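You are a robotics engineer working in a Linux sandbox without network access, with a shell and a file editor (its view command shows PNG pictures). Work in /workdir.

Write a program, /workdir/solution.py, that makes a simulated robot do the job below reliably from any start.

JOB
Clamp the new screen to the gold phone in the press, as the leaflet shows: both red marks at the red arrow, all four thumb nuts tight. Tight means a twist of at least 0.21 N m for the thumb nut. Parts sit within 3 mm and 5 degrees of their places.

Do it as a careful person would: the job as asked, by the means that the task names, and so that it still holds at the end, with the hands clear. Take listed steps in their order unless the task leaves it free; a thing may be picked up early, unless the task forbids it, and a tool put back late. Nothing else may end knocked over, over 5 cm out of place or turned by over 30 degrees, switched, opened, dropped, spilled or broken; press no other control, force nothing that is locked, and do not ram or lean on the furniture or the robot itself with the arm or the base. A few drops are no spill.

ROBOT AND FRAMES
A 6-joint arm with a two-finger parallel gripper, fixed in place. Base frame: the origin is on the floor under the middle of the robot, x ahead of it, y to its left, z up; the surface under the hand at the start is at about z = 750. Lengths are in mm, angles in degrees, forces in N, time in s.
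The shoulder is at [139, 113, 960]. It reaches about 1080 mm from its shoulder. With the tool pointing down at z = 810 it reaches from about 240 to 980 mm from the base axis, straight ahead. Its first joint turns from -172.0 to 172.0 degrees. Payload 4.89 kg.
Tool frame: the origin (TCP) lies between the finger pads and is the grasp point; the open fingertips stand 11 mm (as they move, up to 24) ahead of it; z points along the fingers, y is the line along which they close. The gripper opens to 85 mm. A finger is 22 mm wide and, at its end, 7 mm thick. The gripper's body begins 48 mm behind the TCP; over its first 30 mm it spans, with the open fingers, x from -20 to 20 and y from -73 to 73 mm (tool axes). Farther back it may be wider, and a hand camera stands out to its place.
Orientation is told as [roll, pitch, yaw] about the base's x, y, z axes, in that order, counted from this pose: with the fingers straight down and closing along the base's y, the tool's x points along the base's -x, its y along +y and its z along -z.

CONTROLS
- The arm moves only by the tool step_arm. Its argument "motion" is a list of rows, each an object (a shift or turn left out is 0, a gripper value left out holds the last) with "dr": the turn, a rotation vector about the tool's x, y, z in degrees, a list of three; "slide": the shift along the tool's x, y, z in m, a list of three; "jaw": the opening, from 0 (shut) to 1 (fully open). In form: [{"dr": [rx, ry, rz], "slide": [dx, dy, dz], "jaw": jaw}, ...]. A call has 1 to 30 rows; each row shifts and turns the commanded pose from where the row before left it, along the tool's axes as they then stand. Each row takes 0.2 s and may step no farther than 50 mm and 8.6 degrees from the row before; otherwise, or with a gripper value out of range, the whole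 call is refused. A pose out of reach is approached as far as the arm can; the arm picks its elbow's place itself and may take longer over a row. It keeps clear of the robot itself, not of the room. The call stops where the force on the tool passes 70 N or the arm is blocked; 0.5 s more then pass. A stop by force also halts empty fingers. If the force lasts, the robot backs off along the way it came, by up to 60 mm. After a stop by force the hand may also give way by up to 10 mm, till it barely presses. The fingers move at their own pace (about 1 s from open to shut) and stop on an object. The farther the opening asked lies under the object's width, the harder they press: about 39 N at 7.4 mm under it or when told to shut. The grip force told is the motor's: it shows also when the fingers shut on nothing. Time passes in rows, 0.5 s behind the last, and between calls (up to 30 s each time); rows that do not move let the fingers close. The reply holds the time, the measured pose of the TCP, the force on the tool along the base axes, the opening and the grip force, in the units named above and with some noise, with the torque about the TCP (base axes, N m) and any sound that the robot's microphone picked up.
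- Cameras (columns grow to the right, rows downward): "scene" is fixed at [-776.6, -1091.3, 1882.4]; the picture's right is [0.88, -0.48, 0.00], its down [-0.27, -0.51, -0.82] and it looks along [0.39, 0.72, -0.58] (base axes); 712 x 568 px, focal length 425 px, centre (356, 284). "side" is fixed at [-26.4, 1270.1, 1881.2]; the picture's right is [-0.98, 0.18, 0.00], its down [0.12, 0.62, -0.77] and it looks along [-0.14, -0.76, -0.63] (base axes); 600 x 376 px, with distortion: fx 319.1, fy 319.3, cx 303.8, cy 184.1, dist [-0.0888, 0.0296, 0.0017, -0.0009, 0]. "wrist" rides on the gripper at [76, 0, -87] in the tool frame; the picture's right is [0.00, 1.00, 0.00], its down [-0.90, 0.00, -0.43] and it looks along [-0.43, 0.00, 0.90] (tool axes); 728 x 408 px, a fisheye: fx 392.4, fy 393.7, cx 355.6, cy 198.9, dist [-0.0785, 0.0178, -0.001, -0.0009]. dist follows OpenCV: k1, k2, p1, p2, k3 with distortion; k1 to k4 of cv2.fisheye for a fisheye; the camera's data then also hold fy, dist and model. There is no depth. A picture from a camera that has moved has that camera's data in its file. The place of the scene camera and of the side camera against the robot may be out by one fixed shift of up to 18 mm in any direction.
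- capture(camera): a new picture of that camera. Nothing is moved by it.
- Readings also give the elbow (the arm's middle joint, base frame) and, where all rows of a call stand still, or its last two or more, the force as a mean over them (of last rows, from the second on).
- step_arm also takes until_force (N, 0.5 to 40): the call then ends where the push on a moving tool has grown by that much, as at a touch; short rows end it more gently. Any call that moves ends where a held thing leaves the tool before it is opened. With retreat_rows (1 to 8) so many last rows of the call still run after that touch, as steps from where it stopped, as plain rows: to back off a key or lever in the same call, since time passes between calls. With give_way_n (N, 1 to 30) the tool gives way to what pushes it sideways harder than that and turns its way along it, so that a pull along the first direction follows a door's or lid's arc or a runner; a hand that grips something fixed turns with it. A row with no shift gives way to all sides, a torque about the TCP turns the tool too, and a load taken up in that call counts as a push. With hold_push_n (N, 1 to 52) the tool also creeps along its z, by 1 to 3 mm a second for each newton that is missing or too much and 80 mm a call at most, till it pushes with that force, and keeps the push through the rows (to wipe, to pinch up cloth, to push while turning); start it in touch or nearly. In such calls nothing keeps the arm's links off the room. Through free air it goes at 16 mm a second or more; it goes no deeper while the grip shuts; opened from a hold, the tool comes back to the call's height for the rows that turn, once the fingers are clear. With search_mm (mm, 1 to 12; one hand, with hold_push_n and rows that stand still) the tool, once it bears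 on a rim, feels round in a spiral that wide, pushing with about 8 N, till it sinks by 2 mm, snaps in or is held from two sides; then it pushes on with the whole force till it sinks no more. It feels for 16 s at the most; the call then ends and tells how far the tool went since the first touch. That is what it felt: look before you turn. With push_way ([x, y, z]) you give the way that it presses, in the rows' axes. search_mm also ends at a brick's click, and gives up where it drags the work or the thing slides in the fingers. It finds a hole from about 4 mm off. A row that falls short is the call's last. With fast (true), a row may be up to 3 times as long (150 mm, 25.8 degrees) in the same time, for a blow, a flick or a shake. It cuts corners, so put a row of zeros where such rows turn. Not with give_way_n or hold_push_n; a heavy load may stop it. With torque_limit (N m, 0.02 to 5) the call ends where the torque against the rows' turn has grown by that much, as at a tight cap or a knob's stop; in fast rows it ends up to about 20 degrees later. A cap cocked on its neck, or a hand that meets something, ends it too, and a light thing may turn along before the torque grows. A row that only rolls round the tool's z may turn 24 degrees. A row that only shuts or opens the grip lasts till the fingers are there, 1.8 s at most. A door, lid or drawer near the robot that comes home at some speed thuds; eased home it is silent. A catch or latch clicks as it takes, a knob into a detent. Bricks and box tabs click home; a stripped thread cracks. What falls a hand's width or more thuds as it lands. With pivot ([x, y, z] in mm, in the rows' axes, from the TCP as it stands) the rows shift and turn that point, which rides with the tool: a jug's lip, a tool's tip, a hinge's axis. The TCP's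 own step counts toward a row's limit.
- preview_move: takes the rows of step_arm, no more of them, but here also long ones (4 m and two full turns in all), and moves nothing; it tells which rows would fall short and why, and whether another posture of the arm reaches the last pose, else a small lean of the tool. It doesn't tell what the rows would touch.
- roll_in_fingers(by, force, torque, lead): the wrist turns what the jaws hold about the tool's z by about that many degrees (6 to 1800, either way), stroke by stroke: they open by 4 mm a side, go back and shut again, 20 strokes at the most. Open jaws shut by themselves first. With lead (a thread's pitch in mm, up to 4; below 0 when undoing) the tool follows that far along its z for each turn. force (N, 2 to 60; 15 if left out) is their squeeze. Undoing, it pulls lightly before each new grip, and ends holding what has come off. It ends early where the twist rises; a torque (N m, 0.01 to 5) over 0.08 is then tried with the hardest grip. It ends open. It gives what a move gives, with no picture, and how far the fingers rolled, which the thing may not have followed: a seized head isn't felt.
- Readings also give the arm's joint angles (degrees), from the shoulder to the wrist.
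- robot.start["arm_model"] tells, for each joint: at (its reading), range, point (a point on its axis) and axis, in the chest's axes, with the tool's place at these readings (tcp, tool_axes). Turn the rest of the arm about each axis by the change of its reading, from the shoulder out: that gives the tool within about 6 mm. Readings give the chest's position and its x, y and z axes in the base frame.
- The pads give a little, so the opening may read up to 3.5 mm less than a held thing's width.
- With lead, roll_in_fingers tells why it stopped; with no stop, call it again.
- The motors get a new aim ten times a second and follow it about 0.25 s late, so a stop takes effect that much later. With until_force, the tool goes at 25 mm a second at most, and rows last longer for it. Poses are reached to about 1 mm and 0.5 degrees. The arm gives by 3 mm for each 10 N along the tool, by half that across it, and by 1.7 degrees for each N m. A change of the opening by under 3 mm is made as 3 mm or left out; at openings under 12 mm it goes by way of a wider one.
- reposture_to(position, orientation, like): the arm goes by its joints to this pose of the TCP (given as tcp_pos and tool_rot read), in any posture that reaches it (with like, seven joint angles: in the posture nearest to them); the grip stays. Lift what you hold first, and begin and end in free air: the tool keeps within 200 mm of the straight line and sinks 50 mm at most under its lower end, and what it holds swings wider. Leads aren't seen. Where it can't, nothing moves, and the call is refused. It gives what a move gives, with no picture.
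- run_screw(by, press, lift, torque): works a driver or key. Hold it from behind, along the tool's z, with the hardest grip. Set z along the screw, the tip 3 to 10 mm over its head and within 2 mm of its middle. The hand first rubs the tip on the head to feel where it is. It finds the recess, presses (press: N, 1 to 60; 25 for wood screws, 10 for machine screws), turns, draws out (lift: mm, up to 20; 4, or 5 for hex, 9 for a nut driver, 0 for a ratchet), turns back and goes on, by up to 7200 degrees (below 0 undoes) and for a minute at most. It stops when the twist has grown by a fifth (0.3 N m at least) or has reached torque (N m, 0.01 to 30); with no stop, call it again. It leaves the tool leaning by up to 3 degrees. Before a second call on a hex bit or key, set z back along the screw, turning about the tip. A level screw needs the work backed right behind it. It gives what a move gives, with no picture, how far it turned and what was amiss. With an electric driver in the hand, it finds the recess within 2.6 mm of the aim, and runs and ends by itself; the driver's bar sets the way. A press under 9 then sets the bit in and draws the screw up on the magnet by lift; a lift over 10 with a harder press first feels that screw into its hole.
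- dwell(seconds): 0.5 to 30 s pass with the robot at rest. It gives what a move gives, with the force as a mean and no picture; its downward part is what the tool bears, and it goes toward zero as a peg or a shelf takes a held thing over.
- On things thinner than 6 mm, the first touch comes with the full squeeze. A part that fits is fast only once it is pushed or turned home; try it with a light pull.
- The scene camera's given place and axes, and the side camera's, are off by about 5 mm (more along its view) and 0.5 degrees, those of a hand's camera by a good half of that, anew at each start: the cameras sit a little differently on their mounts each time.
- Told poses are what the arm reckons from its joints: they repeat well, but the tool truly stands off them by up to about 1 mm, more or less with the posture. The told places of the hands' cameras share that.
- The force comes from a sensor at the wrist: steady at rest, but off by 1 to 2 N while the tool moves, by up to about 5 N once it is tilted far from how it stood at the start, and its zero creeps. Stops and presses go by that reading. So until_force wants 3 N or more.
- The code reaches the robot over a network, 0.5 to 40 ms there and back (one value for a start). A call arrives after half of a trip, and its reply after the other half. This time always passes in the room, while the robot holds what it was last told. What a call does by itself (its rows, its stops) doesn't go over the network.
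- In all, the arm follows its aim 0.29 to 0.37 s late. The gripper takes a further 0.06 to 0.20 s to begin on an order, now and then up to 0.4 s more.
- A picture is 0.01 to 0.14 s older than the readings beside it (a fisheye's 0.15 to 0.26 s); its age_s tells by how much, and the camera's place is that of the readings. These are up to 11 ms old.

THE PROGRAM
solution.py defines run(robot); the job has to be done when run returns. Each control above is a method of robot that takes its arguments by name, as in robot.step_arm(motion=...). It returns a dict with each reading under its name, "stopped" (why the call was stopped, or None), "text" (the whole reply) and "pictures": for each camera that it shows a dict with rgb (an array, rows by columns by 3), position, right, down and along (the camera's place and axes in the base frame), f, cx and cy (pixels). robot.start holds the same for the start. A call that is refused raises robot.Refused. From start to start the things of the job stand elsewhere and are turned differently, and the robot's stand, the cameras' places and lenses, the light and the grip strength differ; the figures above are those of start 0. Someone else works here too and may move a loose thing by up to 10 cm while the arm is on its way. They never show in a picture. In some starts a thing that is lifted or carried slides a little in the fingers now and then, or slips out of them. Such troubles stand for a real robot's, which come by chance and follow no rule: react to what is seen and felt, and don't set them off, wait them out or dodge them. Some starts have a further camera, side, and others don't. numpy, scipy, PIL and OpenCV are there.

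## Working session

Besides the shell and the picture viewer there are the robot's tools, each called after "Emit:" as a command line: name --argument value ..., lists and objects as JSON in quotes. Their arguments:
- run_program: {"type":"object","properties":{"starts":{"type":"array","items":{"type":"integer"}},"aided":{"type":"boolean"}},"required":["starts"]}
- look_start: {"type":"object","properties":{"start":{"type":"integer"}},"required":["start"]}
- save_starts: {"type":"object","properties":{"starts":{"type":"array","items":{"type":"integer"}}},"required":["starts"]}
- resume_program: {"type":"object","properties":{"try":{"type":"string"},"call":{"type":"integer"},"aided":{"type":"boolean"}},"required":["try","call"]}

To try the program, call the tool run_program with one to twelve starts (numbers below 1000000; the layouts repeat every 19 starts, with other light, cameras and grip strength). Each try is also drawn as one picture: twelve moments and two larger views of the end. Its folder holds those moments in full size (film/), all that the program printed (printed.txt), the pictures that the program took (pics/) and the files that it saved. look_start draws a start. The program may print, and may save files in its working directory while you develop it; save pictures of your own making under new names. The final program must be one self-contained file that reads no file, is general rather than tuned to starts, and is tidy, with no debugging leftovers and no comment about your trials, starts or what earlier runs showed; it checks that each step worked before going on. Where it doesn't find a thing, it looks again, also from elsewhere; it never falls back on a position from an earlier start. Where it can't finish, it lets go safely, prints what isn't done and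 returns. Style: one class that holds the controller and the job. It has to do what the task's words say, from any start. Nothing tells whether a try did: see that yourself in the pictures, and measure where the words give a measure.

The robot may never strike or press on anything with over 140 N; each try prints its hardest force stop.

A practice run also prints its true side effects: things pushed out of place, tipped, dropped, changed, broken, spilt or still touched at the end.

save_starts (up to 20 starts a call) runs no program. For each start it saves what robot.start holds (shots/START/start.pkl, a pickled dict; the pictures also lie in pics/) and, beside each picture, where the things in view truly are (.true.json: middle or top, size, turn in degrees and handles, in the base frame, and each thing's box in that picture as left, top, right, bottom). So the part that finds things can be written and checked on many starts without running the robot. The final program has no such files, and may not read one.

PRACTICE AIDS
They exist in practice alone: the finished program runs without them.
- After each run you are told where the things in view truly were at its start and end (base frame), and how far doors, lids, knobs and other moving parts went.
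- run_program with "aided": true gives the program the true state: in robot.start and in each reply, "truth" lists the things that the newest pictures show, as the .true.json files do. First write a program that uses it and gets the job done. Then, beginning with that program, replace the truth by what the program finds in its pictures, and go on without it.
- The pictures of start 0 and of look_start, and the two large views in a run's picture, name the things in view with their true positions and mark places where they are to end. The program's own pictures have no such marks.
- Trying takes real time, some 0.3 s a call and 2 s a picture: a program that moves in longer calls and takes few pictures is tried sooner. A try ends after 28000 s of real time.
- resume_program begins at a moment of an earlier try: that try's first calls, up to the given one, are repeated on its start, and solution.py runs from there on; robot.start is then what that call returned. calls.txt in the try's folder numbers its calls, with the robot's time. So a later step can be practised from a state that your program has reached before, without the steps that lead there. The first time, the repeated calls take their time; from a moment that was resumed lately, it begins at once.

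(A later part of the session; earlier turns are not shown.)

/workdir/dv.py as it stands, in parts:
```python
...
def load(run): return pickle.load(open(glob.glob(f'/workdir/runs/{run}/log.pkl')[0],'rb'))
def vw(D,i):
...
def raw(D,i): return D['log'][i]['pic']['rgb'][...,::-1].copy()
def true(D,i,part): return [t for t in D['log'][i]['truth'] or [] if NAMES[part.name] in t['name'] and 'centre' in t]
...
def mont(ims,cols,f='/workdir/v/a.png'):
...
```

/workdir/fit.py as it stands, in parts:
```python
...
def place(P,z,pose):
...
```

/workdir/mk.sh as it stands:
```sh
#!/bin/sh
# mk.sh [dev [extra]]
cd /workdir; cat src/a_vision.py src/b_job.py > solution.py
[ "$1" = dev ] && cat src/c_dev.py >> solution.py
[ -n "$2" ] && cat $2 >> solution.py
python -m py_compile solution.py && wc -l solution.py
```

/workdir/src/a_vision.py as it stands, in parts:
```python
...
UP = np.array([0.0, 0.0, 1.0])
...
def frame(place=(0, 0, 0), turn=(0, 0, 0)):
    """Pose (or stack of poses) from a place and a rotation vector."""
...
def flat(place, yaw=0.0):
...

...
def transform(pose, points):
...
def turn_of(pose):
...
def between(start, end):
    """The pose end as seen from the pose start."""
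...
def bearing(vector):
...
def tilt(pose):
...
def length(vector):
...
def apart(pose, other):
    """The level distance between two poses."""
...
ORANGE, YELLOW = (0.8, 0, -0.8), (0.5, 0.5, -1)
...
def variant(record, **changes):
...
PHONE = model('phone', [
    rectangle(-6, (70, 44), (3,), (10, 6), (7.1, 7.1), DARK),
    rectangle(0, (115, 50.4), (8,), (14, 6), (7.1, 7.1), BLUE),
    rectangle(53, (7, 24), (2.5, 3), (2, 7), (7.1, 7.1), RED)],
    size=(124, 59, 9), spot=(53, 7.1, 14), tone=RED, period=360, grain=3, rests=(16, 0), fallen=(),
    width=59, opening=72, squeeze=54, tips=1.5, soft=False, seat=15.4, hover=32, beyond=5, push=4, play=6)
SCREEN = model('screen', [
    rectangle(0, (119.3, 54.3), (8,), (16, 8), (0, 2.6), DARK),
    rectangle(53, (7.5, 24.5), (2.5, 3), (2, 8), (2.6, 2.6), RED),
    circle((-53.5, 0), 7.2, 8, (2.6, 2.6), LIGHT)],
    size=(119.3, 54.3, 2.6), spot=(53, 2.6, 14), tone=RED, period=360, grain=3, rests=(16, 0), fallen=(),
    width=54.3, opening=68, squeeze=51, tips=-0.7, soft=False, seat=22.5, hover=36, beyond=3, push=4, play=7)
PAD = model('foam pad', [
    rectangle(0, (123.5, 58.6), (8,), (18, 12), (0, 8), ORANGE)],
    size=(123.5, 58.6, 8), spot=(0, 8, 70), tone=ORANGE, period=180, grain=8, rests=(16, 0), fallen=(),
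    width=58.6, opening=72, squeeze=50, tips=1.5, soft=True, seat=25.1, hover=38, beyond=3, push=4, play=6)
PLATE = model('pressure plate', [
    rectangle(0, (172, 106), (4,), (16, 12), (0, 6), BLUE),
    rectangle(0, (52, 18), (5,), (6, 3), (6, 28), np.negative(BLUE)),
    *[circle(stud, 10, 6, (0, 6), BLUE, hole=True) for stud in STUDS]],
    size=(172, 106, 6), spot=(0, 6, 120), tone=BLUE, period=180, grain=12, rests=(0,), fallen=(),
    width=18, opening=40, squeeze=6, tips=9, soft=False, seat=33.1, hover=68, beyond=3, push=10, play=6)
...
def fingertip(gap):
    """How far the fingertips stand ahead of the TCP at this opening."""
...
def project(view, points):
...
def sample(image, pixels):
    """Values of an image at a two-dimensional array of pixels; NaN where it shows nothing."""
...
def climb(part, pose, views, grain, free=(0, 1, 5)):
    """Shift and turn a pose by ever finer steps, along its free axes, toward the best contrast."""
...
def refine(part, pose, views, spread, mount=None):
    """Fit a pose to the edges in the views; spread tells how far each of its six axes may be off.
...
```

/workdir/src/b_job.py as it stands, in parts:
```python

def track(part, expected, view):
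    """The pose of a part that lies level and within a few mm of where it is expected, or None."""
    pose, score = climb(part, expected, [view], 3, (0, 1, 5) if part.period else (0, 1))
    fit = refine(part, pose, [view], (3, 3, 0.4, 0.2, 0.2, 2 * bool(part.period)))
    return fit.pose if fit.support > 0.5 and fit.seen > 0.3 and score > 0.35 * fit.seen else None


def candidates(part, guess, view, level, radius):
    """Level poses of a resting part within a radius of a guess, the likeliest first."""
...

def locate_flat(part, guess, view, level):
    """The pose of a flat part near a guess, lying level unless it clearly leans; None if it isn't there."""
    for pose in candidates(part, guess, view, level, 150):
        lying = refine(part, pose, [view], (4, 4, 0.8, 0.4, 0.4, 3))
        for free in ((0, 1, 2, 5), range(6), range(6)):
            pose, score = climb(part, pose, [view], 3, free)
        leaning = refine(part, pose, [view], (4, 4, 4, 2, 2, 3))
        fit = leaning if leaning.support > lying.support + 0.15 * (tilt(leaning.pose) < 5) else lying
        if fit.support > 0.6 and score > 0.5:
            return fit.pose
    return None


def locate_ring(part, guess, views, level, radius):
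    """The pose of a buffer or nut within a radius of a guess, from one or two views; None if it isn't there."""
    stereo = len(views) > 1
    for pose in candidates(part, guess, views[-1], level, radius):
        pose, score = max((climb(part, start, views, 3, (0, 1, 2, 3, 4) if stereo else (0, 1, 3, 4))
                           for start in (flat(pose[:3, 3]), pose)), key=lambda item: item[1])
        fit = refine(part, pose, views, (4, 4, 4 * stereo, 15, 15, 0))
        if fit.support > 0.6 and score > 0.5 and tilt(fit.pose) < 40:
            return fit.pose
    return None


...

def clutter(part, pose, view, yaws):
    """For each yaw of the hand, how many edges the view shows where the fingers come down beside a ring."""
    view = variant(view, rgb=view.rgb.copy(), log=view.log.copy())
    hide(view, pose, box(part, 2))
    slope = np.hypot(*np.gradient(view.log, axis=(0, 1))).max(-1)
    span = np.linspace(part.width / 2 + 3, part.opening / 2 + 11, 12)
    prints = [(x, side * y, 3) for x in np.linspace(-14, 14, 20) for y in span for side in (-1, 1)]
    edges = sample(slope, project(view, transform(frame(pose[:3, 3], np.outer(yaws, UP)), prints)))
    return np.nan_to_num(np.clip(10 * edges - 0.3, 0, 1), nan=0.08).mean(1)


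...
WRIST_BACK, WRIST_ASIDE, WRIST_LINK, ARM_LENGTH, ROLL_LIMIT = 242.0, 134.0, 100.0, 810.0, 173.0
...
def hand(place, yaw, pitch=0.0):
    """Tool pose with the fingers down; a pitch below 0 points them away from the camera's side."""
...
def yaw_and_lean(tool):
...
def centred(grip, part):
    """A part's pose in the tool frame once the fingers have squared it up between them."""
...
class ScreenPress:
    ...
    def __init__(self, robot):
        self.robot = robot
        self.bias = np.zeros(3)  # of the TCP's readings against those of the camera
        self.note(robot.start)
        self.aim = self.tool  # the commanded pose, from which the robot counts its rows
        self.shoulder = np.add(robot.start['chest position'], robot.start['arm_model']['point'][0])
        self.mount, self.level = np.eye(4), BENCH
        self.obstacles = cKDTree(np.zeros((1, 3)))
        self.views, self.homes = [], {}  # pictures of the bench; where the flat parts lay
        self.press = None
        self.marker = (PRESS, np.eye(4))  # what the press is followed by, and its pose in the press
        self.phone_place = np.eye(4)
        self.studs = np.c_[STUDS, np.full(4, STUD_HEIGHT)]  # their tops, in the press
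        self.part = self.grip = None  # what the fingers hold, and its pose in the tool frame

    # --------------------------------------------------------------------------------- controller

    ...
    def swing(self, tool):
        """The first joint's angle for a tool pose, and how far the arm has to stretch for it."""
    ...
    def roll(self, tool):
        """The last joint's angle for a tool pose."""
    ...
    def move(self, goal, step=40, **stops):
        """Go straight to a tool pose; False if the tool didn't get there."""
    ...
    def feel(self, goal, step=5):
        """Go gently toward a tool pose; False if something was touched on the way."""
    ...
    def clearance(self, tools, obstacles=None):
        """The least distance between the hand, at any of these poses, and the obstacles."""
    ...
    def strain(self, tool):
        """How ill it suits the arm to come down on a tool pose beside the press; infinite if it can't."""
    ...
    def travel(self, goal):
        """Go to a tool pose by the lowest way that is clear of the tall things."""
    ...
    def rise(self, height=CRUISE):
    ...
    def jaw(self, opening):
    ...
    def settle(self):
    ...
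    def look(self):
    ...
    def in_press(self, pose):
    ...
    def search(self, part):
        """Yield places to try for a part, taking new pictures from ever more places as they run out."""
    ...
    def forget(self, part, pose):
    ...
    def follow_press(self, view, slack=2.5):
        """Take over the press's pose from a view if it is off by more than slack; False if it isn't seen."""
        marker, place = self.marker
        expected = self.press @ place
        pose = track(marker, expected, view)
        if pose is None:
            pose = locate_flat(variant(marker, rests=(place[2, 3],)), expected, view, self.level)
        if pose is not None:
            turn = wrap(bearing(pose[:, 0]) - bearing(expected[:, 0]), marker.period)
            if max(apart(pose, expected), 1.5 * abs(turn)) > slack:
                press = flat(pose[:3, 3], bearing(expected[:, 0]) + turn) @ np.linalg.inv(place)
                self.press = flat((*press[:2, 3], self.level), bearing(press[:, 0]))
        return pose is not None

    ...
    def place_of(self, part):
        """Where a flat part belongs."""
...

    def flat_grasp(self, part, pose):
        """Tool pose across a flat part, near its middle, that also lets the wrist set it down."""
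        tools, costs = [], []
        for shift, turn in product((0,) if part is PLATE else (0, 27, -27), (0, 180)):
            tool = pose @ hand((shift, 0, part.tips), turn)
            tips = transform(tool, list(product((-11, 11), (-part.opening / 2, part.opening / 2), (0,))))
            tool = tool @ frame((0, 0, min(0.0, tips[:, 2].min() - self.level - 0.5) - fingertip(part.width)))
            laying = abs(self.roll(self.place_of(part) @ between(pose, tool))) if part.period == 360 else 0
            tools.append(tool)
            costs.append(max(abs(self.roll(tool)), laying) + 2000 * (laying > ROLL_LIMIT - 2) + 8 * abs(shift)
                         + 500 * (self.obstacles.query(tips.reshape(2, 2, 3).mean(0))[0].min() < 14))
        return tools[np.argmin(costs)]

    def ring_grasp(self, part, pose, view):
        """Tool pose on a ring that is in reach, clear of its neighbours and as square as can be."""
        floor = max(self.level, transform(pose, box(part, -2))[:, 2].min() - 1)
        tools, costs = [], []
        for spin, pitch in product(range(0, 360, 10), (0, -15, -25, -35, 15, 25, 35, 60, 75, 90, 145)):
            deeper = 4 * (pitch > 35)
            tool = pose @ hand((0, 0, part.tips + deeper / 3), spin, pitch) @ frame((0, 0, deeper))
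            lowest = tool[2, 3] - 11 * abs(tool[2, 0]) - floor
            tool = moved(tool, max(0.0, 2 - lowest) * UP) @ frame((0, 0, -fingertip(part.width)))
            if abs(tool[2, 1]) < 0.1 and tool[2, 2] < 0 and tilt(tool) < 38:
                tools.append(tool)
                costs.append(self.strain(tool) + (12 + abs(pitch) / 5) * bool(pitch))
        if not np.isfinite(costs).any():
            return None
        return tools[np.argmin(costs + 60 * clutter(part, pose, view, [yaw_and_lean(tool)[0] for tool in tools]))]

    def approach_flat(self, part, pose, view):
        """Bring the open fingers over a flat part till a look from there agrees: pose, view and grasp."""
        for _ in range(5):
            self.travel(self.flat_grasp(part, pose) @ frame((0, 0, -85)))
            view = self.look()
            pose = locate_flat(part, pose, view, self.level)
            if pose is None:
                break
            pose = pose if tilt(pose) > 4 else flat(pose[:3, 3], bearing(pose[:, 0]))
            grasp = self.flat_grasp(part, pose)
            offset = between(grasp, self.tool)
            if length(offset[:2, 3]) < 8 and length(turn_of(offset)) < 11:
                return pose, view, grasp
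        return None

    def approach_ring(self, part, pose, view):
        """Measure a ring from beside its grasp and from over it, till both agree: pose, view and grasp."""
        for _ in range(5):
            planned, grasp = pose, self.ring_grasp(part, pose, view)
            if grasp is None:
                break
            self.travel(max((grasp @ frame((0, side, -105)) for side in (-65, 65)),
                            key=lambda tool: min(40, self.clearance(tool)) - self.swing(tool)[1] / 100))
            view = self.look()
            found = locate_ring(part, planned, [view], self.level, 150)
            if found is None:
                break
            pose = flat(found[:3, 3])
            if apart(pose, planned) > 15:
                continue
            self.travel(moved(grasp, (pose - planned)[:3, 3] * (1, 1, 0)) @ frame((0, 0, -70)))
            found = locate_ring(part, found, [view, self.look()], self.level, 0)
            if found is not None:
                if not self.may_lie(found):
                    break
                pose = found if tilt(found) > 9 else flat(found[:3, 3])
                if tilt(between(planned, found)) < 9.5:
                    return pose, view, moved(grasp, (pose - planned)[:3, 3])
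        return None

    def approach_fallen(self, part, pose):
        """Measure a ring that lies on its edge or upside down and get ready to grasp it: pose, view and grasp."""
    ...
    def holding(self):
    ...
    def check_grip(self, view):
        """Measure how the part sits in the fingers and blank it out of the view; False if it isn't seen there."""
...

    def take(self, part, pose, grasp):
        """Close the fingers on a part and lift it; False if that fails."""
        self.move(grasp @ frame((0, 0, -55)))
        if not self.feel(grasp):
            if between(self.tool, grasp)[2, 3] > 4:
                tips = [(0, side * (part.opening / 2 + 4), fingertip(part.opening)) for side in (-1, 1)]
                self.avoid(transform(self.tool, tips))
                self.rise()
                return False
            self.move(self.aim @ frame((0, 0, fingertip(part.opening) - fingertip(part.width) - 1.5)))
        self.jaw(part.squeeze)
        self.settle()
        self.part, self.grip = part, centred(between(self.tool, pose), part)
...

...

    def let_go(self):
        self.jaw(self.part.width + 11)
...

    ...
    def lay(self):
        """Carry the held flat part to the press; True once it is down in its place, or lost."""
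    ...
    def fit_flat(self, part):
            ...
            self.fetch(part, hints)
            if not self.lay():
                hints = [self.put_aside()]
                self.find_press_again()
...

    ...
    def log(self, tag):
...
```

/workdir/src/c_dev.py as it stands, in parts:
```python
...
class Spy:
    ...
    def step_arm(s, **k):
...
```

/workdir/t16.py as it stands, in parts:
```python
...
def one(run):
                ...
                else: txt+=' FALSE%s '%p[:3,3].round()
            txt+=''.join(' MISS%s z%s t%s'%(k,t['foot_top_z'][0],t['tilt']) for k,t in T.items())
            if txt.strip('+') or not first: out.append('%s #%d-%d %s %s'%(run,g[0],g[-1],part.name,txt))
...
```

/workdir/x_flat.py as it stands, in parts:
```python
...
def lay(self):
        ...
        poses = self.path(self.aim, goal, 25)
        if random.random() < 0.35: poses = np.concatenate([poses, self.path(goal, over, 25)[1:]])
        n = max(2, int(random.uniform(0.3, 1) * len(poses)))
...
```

```bash
cd /workdir; cat > m.py <<'E'
import sys
from dv import *
sc=float(sys.argv[2]); ims=[]
for a in sys.argv[3:]:
    r,ids=a.split(':'); D=load(r)
    for i in ids.split(','):
        im=cv2.resize(raw(D,int(i)),None,fx=sc,fy=sc,interpolation=cv2.INTER_AREA); cv2.putText(im,r[-7:]+' '+i,(5,18),0,.6,(255,0,255),2); ims.append(im)
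mont(ims,int(sys.argv[1]))
E
python m.py 3 0.7 034_start0:20,22 034_start2:43,53 034_start5:33,34 034_start9:32,42 034_start15:22,23 034_start16:84,85
```

```text
(no output)
```

View /workdir/v/a.png

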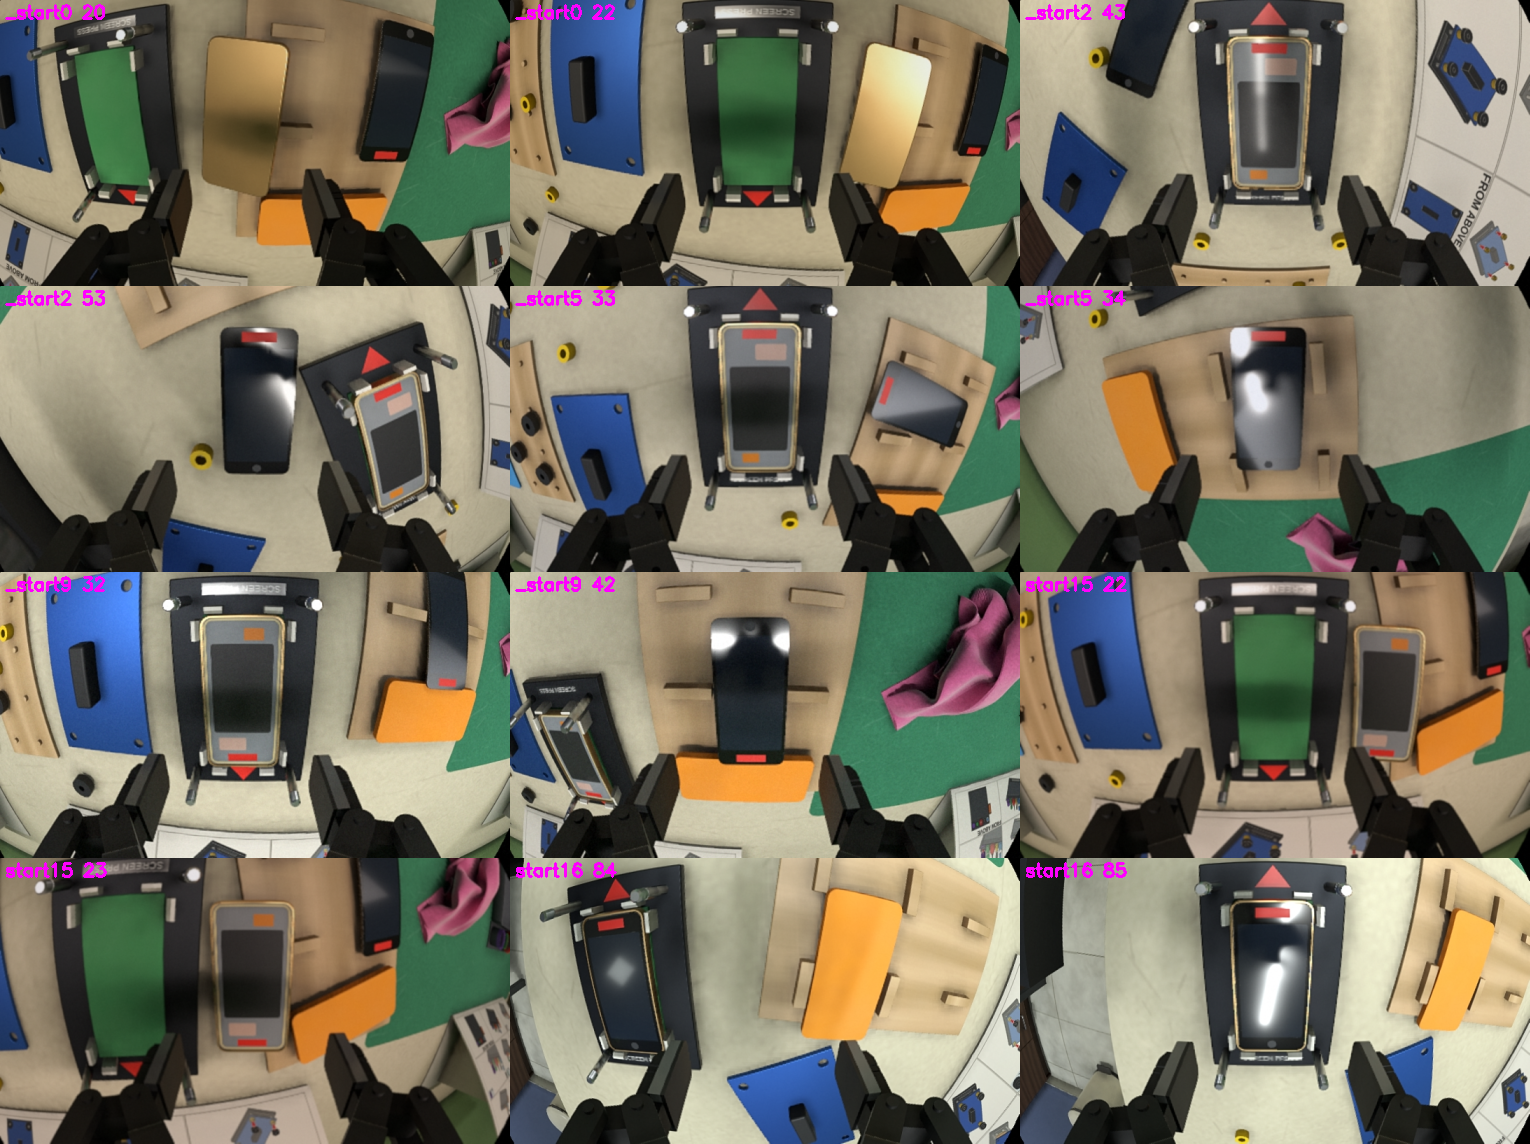

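```bash
cd /workdir; python - <<'E'
from dv import *
D=load('034_start2'); print(D['log'][52]['t'], D['level'], D['bias'])
E
awk '$2>195 && $2<215' runs/034_start2/calls.txt | tr '\n' ';'
```

```text
284.7 749.2435971660639 [-0.19  0.43  0.11]
144 195.4 s step_arm;145 196.4 s step_arm;146 197.2 s step_arm;147 198.2 s dwell;148 198.2 s capture;149 203.8 s step_arm;150 206.8 s step_arm;151 207.8 s dwell;152 207.8 s capture;153 209.4 s step_arm;154 212.2 s step_arm;155 213.6 s step_arm;156 214.6 s dwell;
```

```bash
cd /workdir; awk '$2>283 && $2<296' runs/034_start2/calls.txt | tr '\n' ';'
cat > solution.py <<'E'
def run(robot):
    def go(z, **k):
        return robot.step_arm(motion=[{'slide': [0, 0, z / 1000]}], **k)
    def say(tag, r):
        t = [t for t in r.get('truth') or [] if 'new screen' in t['name']]
        print(tag, r['tcp_pos'], r['wrist_force'], r['finger_gap'], r['grasp_force'], [(x['centre'], x['tilt']) for x in t])
    say('start', robot.dwell(seconds=0.5))
    robot.step_arm(motion=[{'jaw': 62 / 85}]); say('62', robot.dwell(seconds=0.5))
    for i in range(6):
        go(1); r = robot.dwell(seconds=0.5); say('down', r)
        if r['wrist_force'][2] > 2.5: break
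    robot.step_arm(motion=[{'jaw': 51 / 85}]); say('shut', robot.dwell(seconds=0.5))
    go(-12); say('up', robot.dwell(seconds=0.5))
    go(-30); say('up', robot.dwell(seconds=0.5))
E
```

```text
203 283.7 s step_arm;204 284.7 s dwell;205 284.7 s capture;206 285.9 s step_arm;207 289.0 s step_arm;208 290.9 s step_arm;209 291.9 s dwell;210 293.1 s step_arm;211 294.4 s step_arm;212 295.1 s step_arm;
```

Emit:
resume_program --try "034_start2" --call 207 --aided true

```text
start 2: the program ran to its end; ended at 303 s after 15 calls; force stops 0; side effects: sp screen is still touched; picture: runs/035_start2/film.png
truly, at the start (base frame, mm): press base middle [585.0, -73.0, 781.0], turned -2.0 degrees; gold phone body middle [510.0, 114.0, 770.0], turned -95.0 degrees; new screen middle [518.0, 204.0, 767.0], turned -95.0 degrees; orange foam pad middle [638.0, 147.0, 770.0], turned -5.0 degrees; blue pressure plate middle [342.0, -161.0, 764.0], turned 138.0 degrees; yellow buffer middle [436.0, -13.0, 756.0], turned 118.0 degrees; yellow buffer middle [621.0, -311.0, 762.0], turned 97.0 degrees; yellow buffer middle [507.0, -223.0, 756.0], turned 148.0 degrees; yellow buffer middle [662.0, -224.0, 756.0], turned -135.0 degrees; thumb nut middle [460.0, -376.0, 763.0], turned 19.0 degrees; thumb nut middle [533.0, -369.0, 763.0], turned -54.0 degrees; thumb nut middle [579.0, -354.0, 763.0], turned -90.0 degrees; thumb nut middle [697.0, -440.0, 757.0], turned 164.0 degrees; press leaflet middle [808.0, -21.0, 883.0], turned -88.0 degrees; ribbed plywood board middle [561.0, 154.0, 758.0], turned -95.0 degrees; plywood peg board middle [551.0, -327.0, 755.0], turned -90.0 degrees
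truly, at the end (base frame, mm): press base middle [585.0, -73.0, 781.0], turned -2.0 degrees; gold phone body middle [586.0, -72.0, 770.0], turned -2.0 degrees; new screen middle [487.0, 6.0, 790.0], turned -27.0 degrees; orange foam pad middle [638.0, 147.0, 770.0], turned -5.0 degrees; blue pressure plate middle [342.0, -161.0, 764.0], turned 138.0 degrees; yellow buffer middle [436.0, -13.0, 756.0], turned 118.0 degrees; yellow buffer middle [507.0, -223.0, 756.0], turned 148.0 degrees; yellow buffer middle [662.0, -224.0, 756.0], turned -135.0 degrees; thumb nut middle [460.0, -376.0, 763.0], turned 19.0 degrees; thumb nut middle [533.0, -369.0, 763.0], turned -54.0 degrees; thumb nut middle [579.0, -354.0, 763.0], turned -90.0 degrees; thumb nut middle [697.0, -440.0, 757.0], turned 164.0 degrees; ribbed plywood board middle [561.0, 154.0, 758.0], turned -95.0 degrees; press leaflet middle [808.0, -21.0, 883.0], turned -88.0 degrees; plywood peg board middle [551.0, -327.0, 755.0], turned -90.0 degrees; pink cloth middle [445.0, 358.0, 772.0], its own corners [[403.0, 458.0, 751.0], [405.0, 372.0, 751.0], [507.0, 258.0, 751.0], [511.0, 387.0, 751.0]], 24% lying open
start [487.3, 6.5, 770.3] [-1.9, -1.2, 0.8] 68.0 0.0 [([487.0, 6.0, 751.0], 0)]
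62 [487.3, 6.6, 769.7] [-0.1, -1.2, 0.3] 61.9 0.0 [([487.0, 6.0, 751.0], 0)]
down [487.3, 6.5, 768.6] [-0.3, -0.8, 0.7] 61.9 0.2 [([487.0, 6.0, 751.0], 0)]
down [487.4, 6.5, 768.2] [0.4, -0.9, 2.1] 61.9 0.4 [([487.0, 6.0, 751.0], 0)]
down [487.5, 6.4, 768.1] [0.6, -0.7, 3.2] 62.3 0.2 [([487.0, 6.0, 751.0], 0)]
shut [487.2, 6.3, 770.0] [-1.3, -0.3, 9.0] 54.3 19.4 [([487.0, 6.0, 751.0], 0)]
up [487.0, 6.4, 778.6] [0.2, -0.6, -1.3] 54.3 19.0 [([487.0, 6.0, 760.0], 0)]
up [487.1, 6.5, 809.0] [-0.2, 0.0, -1.0] 54.3 19.1 [([487.0, 6.0, 790.0], 0)]
```

```bash
cd /workdir; cp src/b_job.py src/b_job_v3.py; cp src/a_vision.py src/a_vision_v3.py; cat > t18.py <<'E'
from dv import *
for f in sorted(glob.glob('runs/03[034]_*/log.pkl'))+sorted(glob.glob('runs/029_*/log.pkl')):
    run=f.split('/')[1]; D=load(run); out={'pad':[],'other':[]}
    for i,l in enumerate(D['log'][:70]):
        if l['part'] or l['gap']<50: continue
        for part in (PAD,SCREEN,PHONE):
            for t in true(D,i,part):
                c=np.r_[t['centre'][:2],t['foot_top_z'][1]]
                if length(l['tool'][:2,3]-c[:2])>40: continue
                if part is not PAD and any(length(np.subtract(p['centre'][:2],c[:2]))<50 for p in true(D,i,PAD)): continue
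                if any(length(np.subtract(p['centre'][:2],c[:2]))<50 for p in true(D,i,PLATE)): continue
                v=vw(D,i); out['pad' if part is PAD else 'other'].append(sample(v.log,project(v,c[None])[None])[0,0]@np.array(ORANGE))
    print(run,'pad %.2f'%np.nanmin(out['pad']+[9]),'other %.2f'%np.nanmax(out['other']),end=' | ')
E
python t18.py
```

```text
030_start10 pad 1.13 other 0.02 | 030_start12 pad 1.19 other 0.09 | 030_start13 pad 1.16 other 0.10 | 030_start14 pad 1.19 other 0.11 | 033_start10 pad 1.13 other 0.05 | 033_start13 pad 1.13 other 0.06 | 033_start15 pad 1.23 other 0.12 | 033_start17 pad 1.10 other 0.02 | 033_start20 pad 1.19 other 0.09 | 033_start21 pad 1.17 other 0.08 | 033_start30 pad 1.26 other 0.17 | 033_start35 pad 1.19 other 0.08 | 034_start0 pad 9.00 other 0.56 | 034_start15 pad 9.00 other 0.13 | 034_start16 pad 9.00 other -0.01 | 034_start2 pad 9.00 other 0.07 | 034_start5 pad 9.00 other 0.03 | 034_start9 pad 9.00 other 0.03 | 029_start0 pad 1.19 other 0.09 | 029_start3 pad 1.14 other 0.05 | 029_start4 pad 1.14 other 0.10 | 029_start5 pad 1.12 other 0.02 | 029_start6 pad 1.21 other 0.10 | 029_start7 pad 1.27 other 0.21 | 029_start8 pad 1.12 other 0.02 | 029_start9 pad 1.09 other 0.02 | 
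```

```bash
cd /workdir; python - <<'E'
s=open('src/a_vision.py').read()
def rep(a,b,n=1):
    global s
    assert s.count(a)==n,(a,s.count(a)); s=s.replace(a,b)
rep("rests=(16, 0)","rests=(16, 5)",3)
rep("spot=(0, 8, 70), tone=ORANGE, period=180","spot=(0, 8, 70), tone=ORANGE, vivid=0.6, period=180")
open('src/a_vision.py','w').write(s.replace("rests=(16, 5)","rests=(16, 6, 0)"))
s=open('src/b_job.py').read()
rep('''def track(part, expected, view):''','''def too_dull(part, pose, view):
    """Whether a flat part's telling colour is missing at a pose."""
    spot = transform(pose, [(part.spot[0], 0, part.spot[1])])
    return sample(view.log, project(view, spot[None]))[0, 0] @ part.tone < part.vivid


def track(part, expected, view):''')
rep("""    return fit.pose if fit.support > 0.5 and fit.seen > 0.3 and score > 0.35 * fit.seen else None
""","""    found = fit.support > 0.5 and fit.seen > 0.3 and score > 0.35 * fit.seen
    return fit.pose if found and not too_dull(part, fit.pose, view) else None
""")
a=s.index("def locate_flat"); b=s.index("def locate_ring")
s=s[:a]+'''def locate_flat(part, guess, views, level, radius):
    """The pose of a flat part within a radius of a guess, level unless it clearly leans; None if it isn't there."""
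    for pose in candidates(part, guess, views[-1], level, radius):
        lying = refine(part, pose, views, (4, 4, 0.8, 0.4, 0.4, 3))
        for free in ((0, 1, 2, 5), range(6), range(6)):
            pose, score = climb(part, pose, views, 3, free)
        leaning = refine(part, pose, views, (4, 4, 4, 2, 2, 3))
        fit = leaning if leaning.support > lying.support + 0.15 * (tilt(leaning.pose) < 5) else lying
        if fit.support > 0.6 and score > 0.5 and not too_dull(part, fit.pose, views[-1]):
            return fit.pose
    return None


'''+s[b:]
rep('''def clutter(part, pose, view, yaws):
    """For each yaw of the hand, how many edges the view shows where the fingers come down beside a ring."""''',
'''def clutter(part, pose, view, tools):
    """For each tool pose, how many edges the view shows where the fingers come down beside a part."""''')
rep("""    edges = sample(slope, project(view, transform(frame(pose[:3, 3], np.outer(yaws, UP)), prints)))
""","""    middles = [transform(tool, [(0, 0, fingertip(part.width) + part.tips)])[0] for tool in tools]
    stands = frame(middles, [yaw_and_lean(tool)[0] * UP for tool in tools])
    edges = sample(slope, project(view, transform(stands, prints)))
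""")
rep("pose = locate_flat(variant(marker, rests=(place[2, 3],)), expected, view, self.level)","pose = locate_flat(variant(marker, rests=(place[2, 3],)), expected, [view], self.level, 150)")
rep("""        self.part = self.grip = None  # what the fingers hold, and its pose in the tool frame
""","""        self.part = self.grip = None  # what the fingers hold, and its pose in the tool frame
        self.snags = []  # the grasps that have failed on the part being fetched
""")
a=s.index("    def flat_grasp"); b=s.index("    def ring_grasp")
s=s[:a]+'''    def failures(self, tool):
        """How often a grasp much like this one has failed."""
        return sum(apart(tool, snag) < 9 and abs(tool[:3, 1] @ snag[:3, 1]) > 0.9 for snag in self.snags)

    def flat_grasp(self, part, pose, view):
        """Tool pose across a flat part, near its middle, that also lets the wrist set it down."""
        tools, costs = [], []
        for shift, turn in product(range(-45, 46, 9) if self.snags and part is not PLATE else (0,), (0, 180)):
            tool = pose @ hand((shift, 0, part.tips), turn)
            tips = transform(tool, list(product((-11, 11), (-part.opening / 2, part.opening / 2), (0,))))
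            tool = tool @ frame((0, 0, min(0.0, tips[:, 2].min() - self.level - 0.5) - fingertip(part.width)))
            laying = abs(self.roll(self.place_of(part) @ between(pose, tool))) if part.period == 360 else 0
            tools.append(tool)
            costs.append(max(abs(self.roll(tool)), laying) + 2000 * (laying > ROLL_LIMIT - 2) + 4 * abs(shift)
                         + 3 * min(self.strain(tool), 100) + 80 * self.failures(tool) ** 2)
        return tools[np.argmin(costs + 600 * clutter(part, pose, view, tools))]

'''+s[b:]
rep("costs.append(self.strain(tool) + (12 + abs(pitch) / 5) * bool(pitch))","costs.append(self.strain(tool) + (12 + abs(pitch) / 5) * bool(pitch) + 40 * self.failures(tool))")
rep("clutter(part, pose, view, [yaw_and_lean(tool)[0] for tool in tools])","clutter(part, pose, view, tools)")
a=s.index("    def approach_flat"); b=s.index("    def approach_ring")
s=s[:a]+'''    def look_beside(self, grasp):
        self.travel(max((grasp @ frame((0, side, -105)) for side in (-65, 65)),
                        key=lambda tool: min(40, self.clearance(tool)) - self.swing(tool)[1] / 100))
        return self.look()

    def approach_flat(self, part, pose, view):
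        """Measure a flat part from beside its grasp and from over it, till both agree: pose, view and grasp."""
        for _ in range(5):
            planned, view = pose, self.look_beside(self.flat_grasp(part, pose, view))
            pose = locate_flat(part, planned, [view], self.level, 150)
            if pose is None:
                break
            if apart(pose, planned) > 25:
                continue
            grasp = self.flat_grasp(part, pose, view)
            self.travel(grasp @ frame((0, 0, -85)))
            found = locate_flat(part, pose, [view, self.look()], self.level, 0)
            if found is not None:
                pose = found if tilt(found) > 3 else flat(found[:3, 3], bearing(found[:, 0]))
                grasp = self.flat_grasp(part, pose, view)
                if length(turn_of(between(grasp, self.tool))) < 15:
                    return pose, view, grasp
        return None

'''+s[b:]
rep("""            self.travel(max((grasp @ frame((0, side, -105)) for side in (-65, 65)),
                            key=lambda tool: min(40, self.clearance(tool)) - self.swing(tool)[1] / 100))
            view = self.look()
""","""            view = self.look_beside(grasp)
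""")
a=s.index("    def take"); b=s.index("    def let_go")
s=s[:a]+'''    def reach_round(self, part, grasp):
        """Bring the open fingers down round a part, after a failure more narrowly; False if they are blocked."""
        if self.snags:
            self.jaw(part.width + 7)
            grasp = grasp @ frame((0, 0, 2.5 * (part is SCREEN)))  # so thin a part needs the tips on the bench
        self.move(grasp @ frame((0, 0, -55)))
        if not self.feel(grasp):
            if between(self.tool, grasp)[2, 3] > 4:
                return False
            if part is not SCREEN:
                self.move(self.aim @ frame((0, 0, fingertip(self.gap) - fingertip(part.width) - 1.5)))
        return True

    def take(self, part, pose, grasp):
        """Close the fingers on a part and lift it; False if that fails."""
        if not self.reach_round(part, grasp):
            self.snags.append(grasp)
            self.rise()
            return False
        self.jaw(part.squeeze)
        self.settle()
        self.part, self.grip = part, centred(between(self.tool, pose), part)
        if self.holding():
            self.move(self.aim @ frame((0, 0, -12)), 6)
            self.rise()
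            self.check_grip(self.look())
        if not self.holding():
            self.snags.append(grasp)
            self.let_go()
        return self.part is not None

    def fetch(self, part, hints):
        """Find a part, at the hinted places first, and take it up."""
        approach = self.approach_flat if part.period else self.approach_ring
        for guess, view in islice(chain(hints, self.search(part)), 14):
            pose, self.snags = guess, []
            for _ in range(6):
                self.jaw(part.opening)
                found = approach(part, pose, view) or self.approach_fallen(part, pose)
                if found is None:
                    break
                pose, view, grasp = found
                if part.period and not self.in_press(pose):
                    self.homes.setdefault(part.name, pose)
                if self.take(part, pose, grasp):
                    self.forget(part, pose)
                    self.snags = []
                    return
            self.forget(part, guess)
        raise RuntimeError(f'no {part.name} could be found and taken up')

'''+s[b:]
rep("""            if not self.lay():
                hints""","""            if abs(self.grip[0, 3]) > 30 or not self.lay():
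                hints""")
open('src/b_job.py','w').write(s)
E
./mk.sh dev x_flat.py; sed -i 's/random.random() < 0.35/random.random() < 0.15/' x_flat.py; ./mk.sh dev x_flat.py
```

```text
1403 solution.py
1403 solution.py
```

```bash
cd /workdir; sed -i 's/2.5 \* (part is SCREEN)/2 * (part is SCREEN)/' src/b_job.py; sed -i 's/seat=22.5, hover=36, beyond=3, push=4, play=7/seat=22.5, hover=36, beyond=3, push=4, play=8/' src/a_vision.py; ./mk.sh dev x_flat.py
```

```text
1403 solution.py
```

Emit:
run_program --starts '[0,2,5,9,15,16]' --aided true

```text
start 0: the program ran to its end; ended at 638 s after 503 calls; force stops 0; side effects: none; picture: runs/036_start0/film.png
truly, at the start (base frame, mm): press base middle [605.0, -148.0, 781.0], turned -82.0 degrees; gold phone body middle [557.0, -7.0, 770.0], turned -85.0 degrees; new screen middle [549.0, 83.0, 767.0], turned -85.0 degrees; orange foam pad middle [677.0, 48.0, 770.0], turned 5.0 degrees; blue pressure plate middle [595.0, -302.0, 764.0], turned -90.0 degrees; yellow buffer middle [615.0, -394.0, 762.0], turned -26.0 degrees; yellow buffer middle [427.0, -110.0, 756.0], turned 132.0 degrees; yellow buffer middle [408.0, -249.0, 756.0], turned 0.0 degrees; thumb nut middle [511.0, -421.0, 763.0], turned 89.0 degrees; thumb nut middle [573.0, -454.0, 763.0], turned -90.0 degrees; thumb nut middle [630.0, -454.0, 763.0], turned -90.0 degrees; thumb nut middle [833.0, -491.0, 757.0], turned -172.0 degrees; ribbed plywood board middle [600.0, 42.0, 758.0], turned -85.0 degrees; plywood peg board middle [601.0, -427.0, 755.0], turned -90.0 degrees
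truly, at the end (base frame, mm): press base middle [605.0, -148.0, 781.0], turned -82.0 degrees; gold phone body middle [606.0, -148.0, 770.0], turned -82.0 degrees; new screen middle [579.0, 5.0, 763.0], turned -80.0 degrees; orange foam pad middle [685.0, 32.0, 770.0], turned 10.0 degrees; blue pressure plate middle [595.0, -302.0, 764.0], turned -90.0 degrees; yellow buffer middle [740.0, -394.0, 756.0], turned -109.0 degrees; yellow buffer middle [615.0, -394.0, 762.0], turned -26.0 degrees; yellow buffer middle [427.0, -110.0, 756.0], turned 132.0 degrees; yellow buffer middle [408.0, -249.0, 756.0], turned 0.0 degrees; thumb nut middle [511.0, -421.0, 763.0], turned 89.0 degrees; thumb nut middle [573.0, -454.0, 763.0], turned -90.0 degrees; thumb nut middle [630.0, -454.0, 763.0], turned -90.0 degrees; thumb nut middle [833.0, -491.0, 757.0], turned -172.0 degrees; ribbed plywood board middle [608.0, 18.0, 758.0], turned -80.0 degrees; pink cloth middle [495.0, 258.0, 772.0], its own corners [[453.0, 358.0, 751.0], [455.0, 272.0, 751.0], [557.0, 158.0, 751.0], [561.0, 288.0, 751.0]], 24% lying open; press leaflet middle [886.0, -220.0, 883.0], turned -92.0 degrees
Not done: no screen could be found and taken up.
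END t=638 real=603 cpu=109

start 2: the program ran to its end; ended at 469 s after 355 calls; force stops 0; side effects: none; picture: runs/036_start2/film.png
truly, at the start (base frame, mm): press base middle [585.0, -73.0, 781.0], turned -2.0 degrees; gold phone body middle [510.0, 114.0, 770.0], turned -95.0 degrees; new screen middle [518.0, 204.0, 767.0], turned -95.0 degrees; orange foam pad middle [638.0, 147.0, 770.0], turned -5.0 degrees; blue pressure plate middle [342.0, -161.0, 764.0], turned 138.0 degrees; yellow buffer middle [436.0, -13.0, 756.0], turned 118.0 degrees; yellow buffer middle [621.0, -311.0, 762.0], turned 97.0 degrees; yellow buffer middle [507.0, -223.0, 756.0], turned 148.0 degrees; yellow buffer middle [662.0, -224.0, 756.0], turned -135.0 degrees; thumb nut middle [460.0, -376.0, 763.0], turned 19.0 degrees; thumb nut middle [533.0, -369.0, 763.0], turned -54.0 degrees; thumb nut middle [579.0, -354.0, 763.0], turned -90.0 degrees; thumb nut middle [697.0, -440.0, 757.0], turned 164.0 degrees; press leaflet middle [808.0, -21.0, 883.0], turned -88.0 degrees; ribbed plywood board middle [561.0, 154.0, 758.0], turned -95.0 degrees; plywood peg board middle [551.0, -327.0, 755.0], turned -90.0 degrees
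truly, at the end (base frame, mm): press base middle [585.0, -73.0, 781.0], turned -2.0 degrees; gold phone body middle [586.0, -73.0, 770.0], turned -2.0 degrees; new screen middle [585.0, -73.0, 774.0], turned -1.0 degrees; orange foam pad middle [549.0, 26.0, 775.0], turned -104.0 degrees; blue pressure plate middle [342.0, -161.0, 764.0], turned 138.0 degrees; thumb nut middle [460.0, -376.0, 763.0], turned 19.0 degrees; thumb nut middle [533.0, -369.0, 763.0], turned -54.0 degrees; thumb nut middle [579.0, -354.0, 763.0], turned -90.0 degrees; thumb nut middle [697.0, -440.0, 757.0], turned 164.0 degrees; orange wipes pack middle [293.0, 925.0, 786.0], turned -65.0 degrees; yellow dust brush middle [328.0, 845.0, 799.0], turned -90.0 degrees; purple putty pot middle [383.0, 930.0, 778.0], turned -90.0 degrees; green swab tube middle [413.0, 850.0, 792.0], turned -90.0 degrees; red air blower middle [468.0, 930.0, 802.0], turned -90.0 degrees; blue screen spray middle [503.0, 850.0, 802.0], turned -90.0 degrees; grey cleaning caddy middle [416.0, 669.0, 766.0], turned -90.0 degrees
Not done: no foam pad could be found and taken up.
END t=469 real=477 cpu=80

start 5: the program ran to its end; ended at 685 s after 556 calls; force stops 0; side effects: none; picture: runs/036_start5/film.png
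truly, at the start (base frame, mm): press base middle [565.0, -179.0, 781.0], turned 91.0 degrees; gold phone body middle [565.0, -45.0, 770.0], turned -99.0 degrees; new screen middle [578.0, 44.0, 767.0], turned -99.0 degrees; orange foam pad middle [695.0, -20.0, 770.0], turned -9.0 degrees; blue pressure plate middle [647.0, -354.0, 764.0], turned -91.0 degrees; yellow buffer middle [456.0, -310.0, 756.0], turned -169.0 degrees; yellow buffer middle [515.0, -366.0, 756.0], turned 75.0 degrees; yellow buffer middle [706.0, -145.0, 756.0], turned 92.0 degrees; yellow buffer middle [444.0, -477.0, 756.0], turned -78.0 degrees; thumb nut middle [378.0, -341.0, 757.0], turned -117.0 degrees; thumb nut middle [587.0, -447.0, 764.0], turned 108.0 degrees; thumb nut middle [630.0, -504.0, 763.0], turned -90.0 degrees; thumb nut middle [659.0, -456.0, 763.0], turned 12.0 degrees; ribbed plywood board middle [618.0, -8.0, 758.0], turned -99.0 degrees; pink cloth middle [495.0, 208.0, 772.0], its own corners [[453.0, 308.0, 751.0], [455.0, 222.0, 751.0], [557.0, 108.0, 751.0], [561.0, 238.0, 751.0]], 24% lying open
truly, at the end (base frame, mm): press base middle [565.0, -179.0, 781.0], turned 91.0 degrees; gold phone body middle [566.0, -179.0, 770.0], turned 91.0 degrees; new screen middle [566.0, -179.0, 774.0], turned 91.0 degrees; orange foam pad middle [564.0, -91.0, 763.0], turned 88.0 degrees; blue pressure plate middle [647.0, -354.0, 764.0], turned -91.0 degrees; yellow buffer middle [444.0, -477.0, 756.0], turned -78.0 degrees; thumb nut middle [378.0, -341.0, 757.0], turned -117.0 degrees; thumb nut middle [587.0, -447.0, 764.0], turned 108.0 degrees; thumb nut middle [630.0, -504.0, 763.0], turned -90.0 degrees; thumb nut middle [659.0, -456.0, 763.0], turned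 12.0 degrees; purple putty pot middle [433.0, 780.0, 778.0], turned -90.0 degrees; red air blower middle [518.0, 780.0, 802.0], turned -90.0 degrees; green swab tube middle [463.0, 700.0, 792.0], turned -90.0 degrees; orange wipes pack middle [343.0, 775.0, 786.0], turned -65.0 degrees; blue screen spray middle [553.0, 700.0, 802.0], turned -90.0 degrees; yellow dust brush middle [378.0, 695.0, 799.0], turned -90.0 degrees
Not done: no foam pad could be found and taken up.
END t=685 real=620 cpu=73

start 9: the program ran to its end; ended at 415 s after 361 calls; force stops 0; side effects: none; picture: runs/036_start9/film.png
truly, at the start (base frame, mm): press base middle [342.0, 575.0, 781.0], turned -1.0 degrees; gold phone body middle [205.0, 464.0, 770.0], turned -2.0 degrees; new screen middle [115.0, 466.0, 767.0], turned -2.0 degrees; orange foam pad middle [163.0, 590.0, 770.0], turned 88.0 degrees; blue pressure plate middle [479.0, 554.0, 764.0], turned -3.0 degrees; yellow buffer middle [635.0, 535.0, 762.0], turned 132.0 degrees; yellow buffer middle [597.0, 497.0, 762.0], turned -44.0 degrees; yellow buffer middle [444.0, 402.0, 756.0], turned -95.0 degrees; yellow buffer middle [518.0, 309.0, 756.0], turned -170.0 degrees; thumb nut middle [715.0, 418.0, 757.0], turned 119.0 degrees; thumb nut middle [659.0, 489.0, 763.0], turned -105.0 degrees; thumb nut middle [641.0, 577.0, 763.0], turned 1.0 degrees; thumb nut middle [534.0, 689.0, 757.0], turned 86.0 degrees; ribbed plywood board middle [161.0, 512.0, 758.0], turned -2.0 degrees; pink cloth middle [-58.0, 445.0, 772.0], its own corners [[-158.0, 403.0, 751.0], [-72.0, 405.0, 751.0], [42.0, 507.0, 751.0], [-87.0, 511.0, 751.0]], 24% lying open; press leaflet middle [386.0, 846.0, 883.0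], turned -4.0 degrees
truly, at the end (base frame, mm): press base middle [342.0, 575.0, 781.0], turned -1.0 degrees; gold phone body middle [342.0, 575.0, 770.0], turned -1.0 degrees; new screen middle [344.0, 573.0, 776.0], turned -1.0 degrees; orange foam pad middle [343.0, 575.0, 782.0], turned 179.0 degrees; blue pressure plate middle [248.0, 573.0, 802.0], turned 1.0 degrees; yellow buffer middle [635.0, 535.0, 762.0], turned 132.0 degrees; yellow buffer middle [597.0, 497.0, 762.0], turned -44.0 degrees; thumb nut middle [715.0, 418.0, 757.0], turned 119.0 degrees; thumb nut middle [659.0, 489.0, 763.0], turned -105.0 degrees; thumb nut middle [641.0, 577.0, 763.0], turned 1.0 degrees; thumb nut middle [534.0, 689.0, 757.0], turned 86.0 degrees; caddy leaflet middle [-360.0, 767.0, 883.0], turned 0.0 degrees; grey cleaning caddy middle [-369.0, 416.0, 766.0], turned 0.0 degrees; blue screen spray middle [-550.0, 503.0, 802.0], turned 0.0 degrees; green swab tube middle [-550.0, 413.0, 792.0], turned 0.0 degrees; pink cloth middle [-58.0, 445.0, 772.0], its own corners [[-158.0, 403.0, 751.0], [-72.0, 405.0, 751.0], [42.0, 507.0, 751.0], [-87.0, 511.0, 751.0]], 24% lying open
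Not done: no pressure plate could be found and taken up.
END t=415 real=431 cpu=60

start 15: the program ran to its end; ended at 556 s after 434 calls; force stops 0; side effects: none; picture: runs/036_start15/film.png
truly, at the start (base frame, mm): press base middle [678.0, -187.0, 781.0], turned -92.0 degrees; gold phone body middle [620.0, -62.0, 770.0], turned -78.0 degrees; new screen middle [601.0, 26.0, 767.0], turned -78.0 degrees; orange foam pad middle [733.0, 8.0, 770.0], turned 12.0 degrees; blue pressure plate middle [649.0, -351.0, 764.0], turned -89.0 degrees; yellow buffer middle [775.0, -367.0, 756.0], turned 73.0 degrees; yellow buffer middle [576.0, -443.0, 762.0], turned -170.0 degrees; yellow buffer middle [548.0, -220.0, 756.0], turned -86.0 degrees; yellow buffer middle [515.0, -301.0, 756.0], turned 46.0 degrees; thumb nut middle [495.0, -544.0, 757.0], turned -15.0 degrees; thumb nut middle [589.0, -508.0, 763.0], turned 50.0 degrees; thumb nut middle [686.0, -521.0, 763.0], turned 31.0 degrees; thumb nut middle [801.0, -525.0, 757.0], turned -61.0 degrees
truly, at the end (base frame, mm): press base middle [678.0, -187.0, 781.0], turned -92.0 degrees; gold phone body middle [678.0, -187.0, 770.0], turned -92.0 degrees; new screen middle [663.0, -92.0, 762.0], turned -103.0 degrees; orange foam pad middle [730.0, 8.0, 770.0], turned 16.0 degrees; blue pressure plate middle [649.0, -351.0, 764.0], turned -89.0 degrees; yellow buffer middle [775.0, -367.0, 756.0], turned 73.0 degrees; yellow buffer middle [576.0, -443.0, 762.0], turned -170.0 degrees; yellow buffer middle [548.0, -220.0, 756.0], turned -86.0 degrees; yellow buffer middle [515.0, -301.0, 756.0], turned 46.0 degrees; thumb nut middle [495.0, -544.0, 757.0], turned -15.0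 degrees; thumb nut middle [589.0, -508.0, 763.0], turned 50.0 degrees; thumb nut middle [686.0, -521.0, 763.0], turned 31.0 degrees; thumb nut middle [801.0, -525.0, 757.0], turned -61.0 degrees; ribbed plywood board middle [656.0, -8.0, 758.0], turned -78.0 degrees; press leaflet middle [913.0, -220.0, 883.0], turned -90.0 degrees; plywood peg board middle [651.0, -477.0, 755.0], turned -90.0 degrees
Not done: no screen could be found and taken up.
END t=556 real=537 cpu=108

start 16: the program ran to its end; ended at 413 s after 315 calls; force stops 0; side effects: none; picture: runs/036_start16/film.png
truly, at the start (base frame, mm): press base middle [398.0, -180.0, 781.0], turned 11.0 degrees; gold phone body middle [577.0, -154.0, 770.0], turned -87.0 degrees; new screen middle [572.0, -64.0, 767.0], turned -87.0 degrees; orange foam pad middle [699.0, -101.0, 770.0], turned 3.0 degrees; blue pressure plate middle [584.0, -315.0, 764.0], turned -148.0 degrees; yellow buffer middle [804.0, -564.0, 756.0], turned -141.0 degrees; yellow buffer middle [403.0, -400.0, 756.0], turned 83.0 degrees; yellow buffer middle [846.0, -527.0, 756.0], turned 77.0 degrees; yellow buffer middle [460.0, -532.0, 756.0], turned -147.0 degrees; thumb nut middle [509.0, -507.0, 764.0], turned -162.0 degrees; thumb nut middle [580.0, -565.0, 763.0], turned -90.0 degrees; thumb nut middle [637.0, -565.0, 763.0], turned -90.0 degrees; thumb nut middle [716.0, -443.0, 757.0], turned -32.0 degrees; plywood peg board middle [609.0, -538.0, 755.0], turned -90.0 degrees; sim reader middle [561.0, -641.0, 765.0], turned -92.0 degrees
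truly, at the end (base frame, mm): press base middle [398.0, -180.0, 781.0], turned 11.0 degrees; gold phone body middle [397.0, -179.0, 770.0], turned 11.0 degrees; new screen middle [397.0, -179.0, 774.0], turned 11.0 degrees; orange foam pad middle [447.0, -169.0, 772.0], turned 11.0 degrees; blue pressure plate middle [584.0, -315.0, 764.0], turned -148.0 degrees; yellow buffer middle [804.0, -564.0, 756.0], turned -141.0 degrees; yellow buffer middle [846.0, -527.0, 756.0], turned 77.0 degrees; thumb nut middle [509.0, -507.0, 764.0], turned -162.0 degrees; thumb nut middle [580.0, -565.0, 763.0], turned -90.0 degrees; thumb nut middle [637.0, -565.0, 763.0], turned -90.0 degrees; thumb nut middle [716.0, -443.0, 757.0], turned -32.0 degrees; orange wipes pack middle [343.0, 725.0, 786.0], turned -65.0 degrees; yellow dust brush middle [378.0, 645.0, 799.0], turned -90.0 degrees; purple putty pot middle [433.0, 730.0, 778.0], turned -90.0 degrees; green swab tube middle [463.0, 650.0, 792.0], turned -90.0 degrees; red air blower middle [518.0, 730.0, 802.0], turned -90.0 degrees
Not done: no foam pad could be found and taken up.
END t=413 real=416 cpu=55
```

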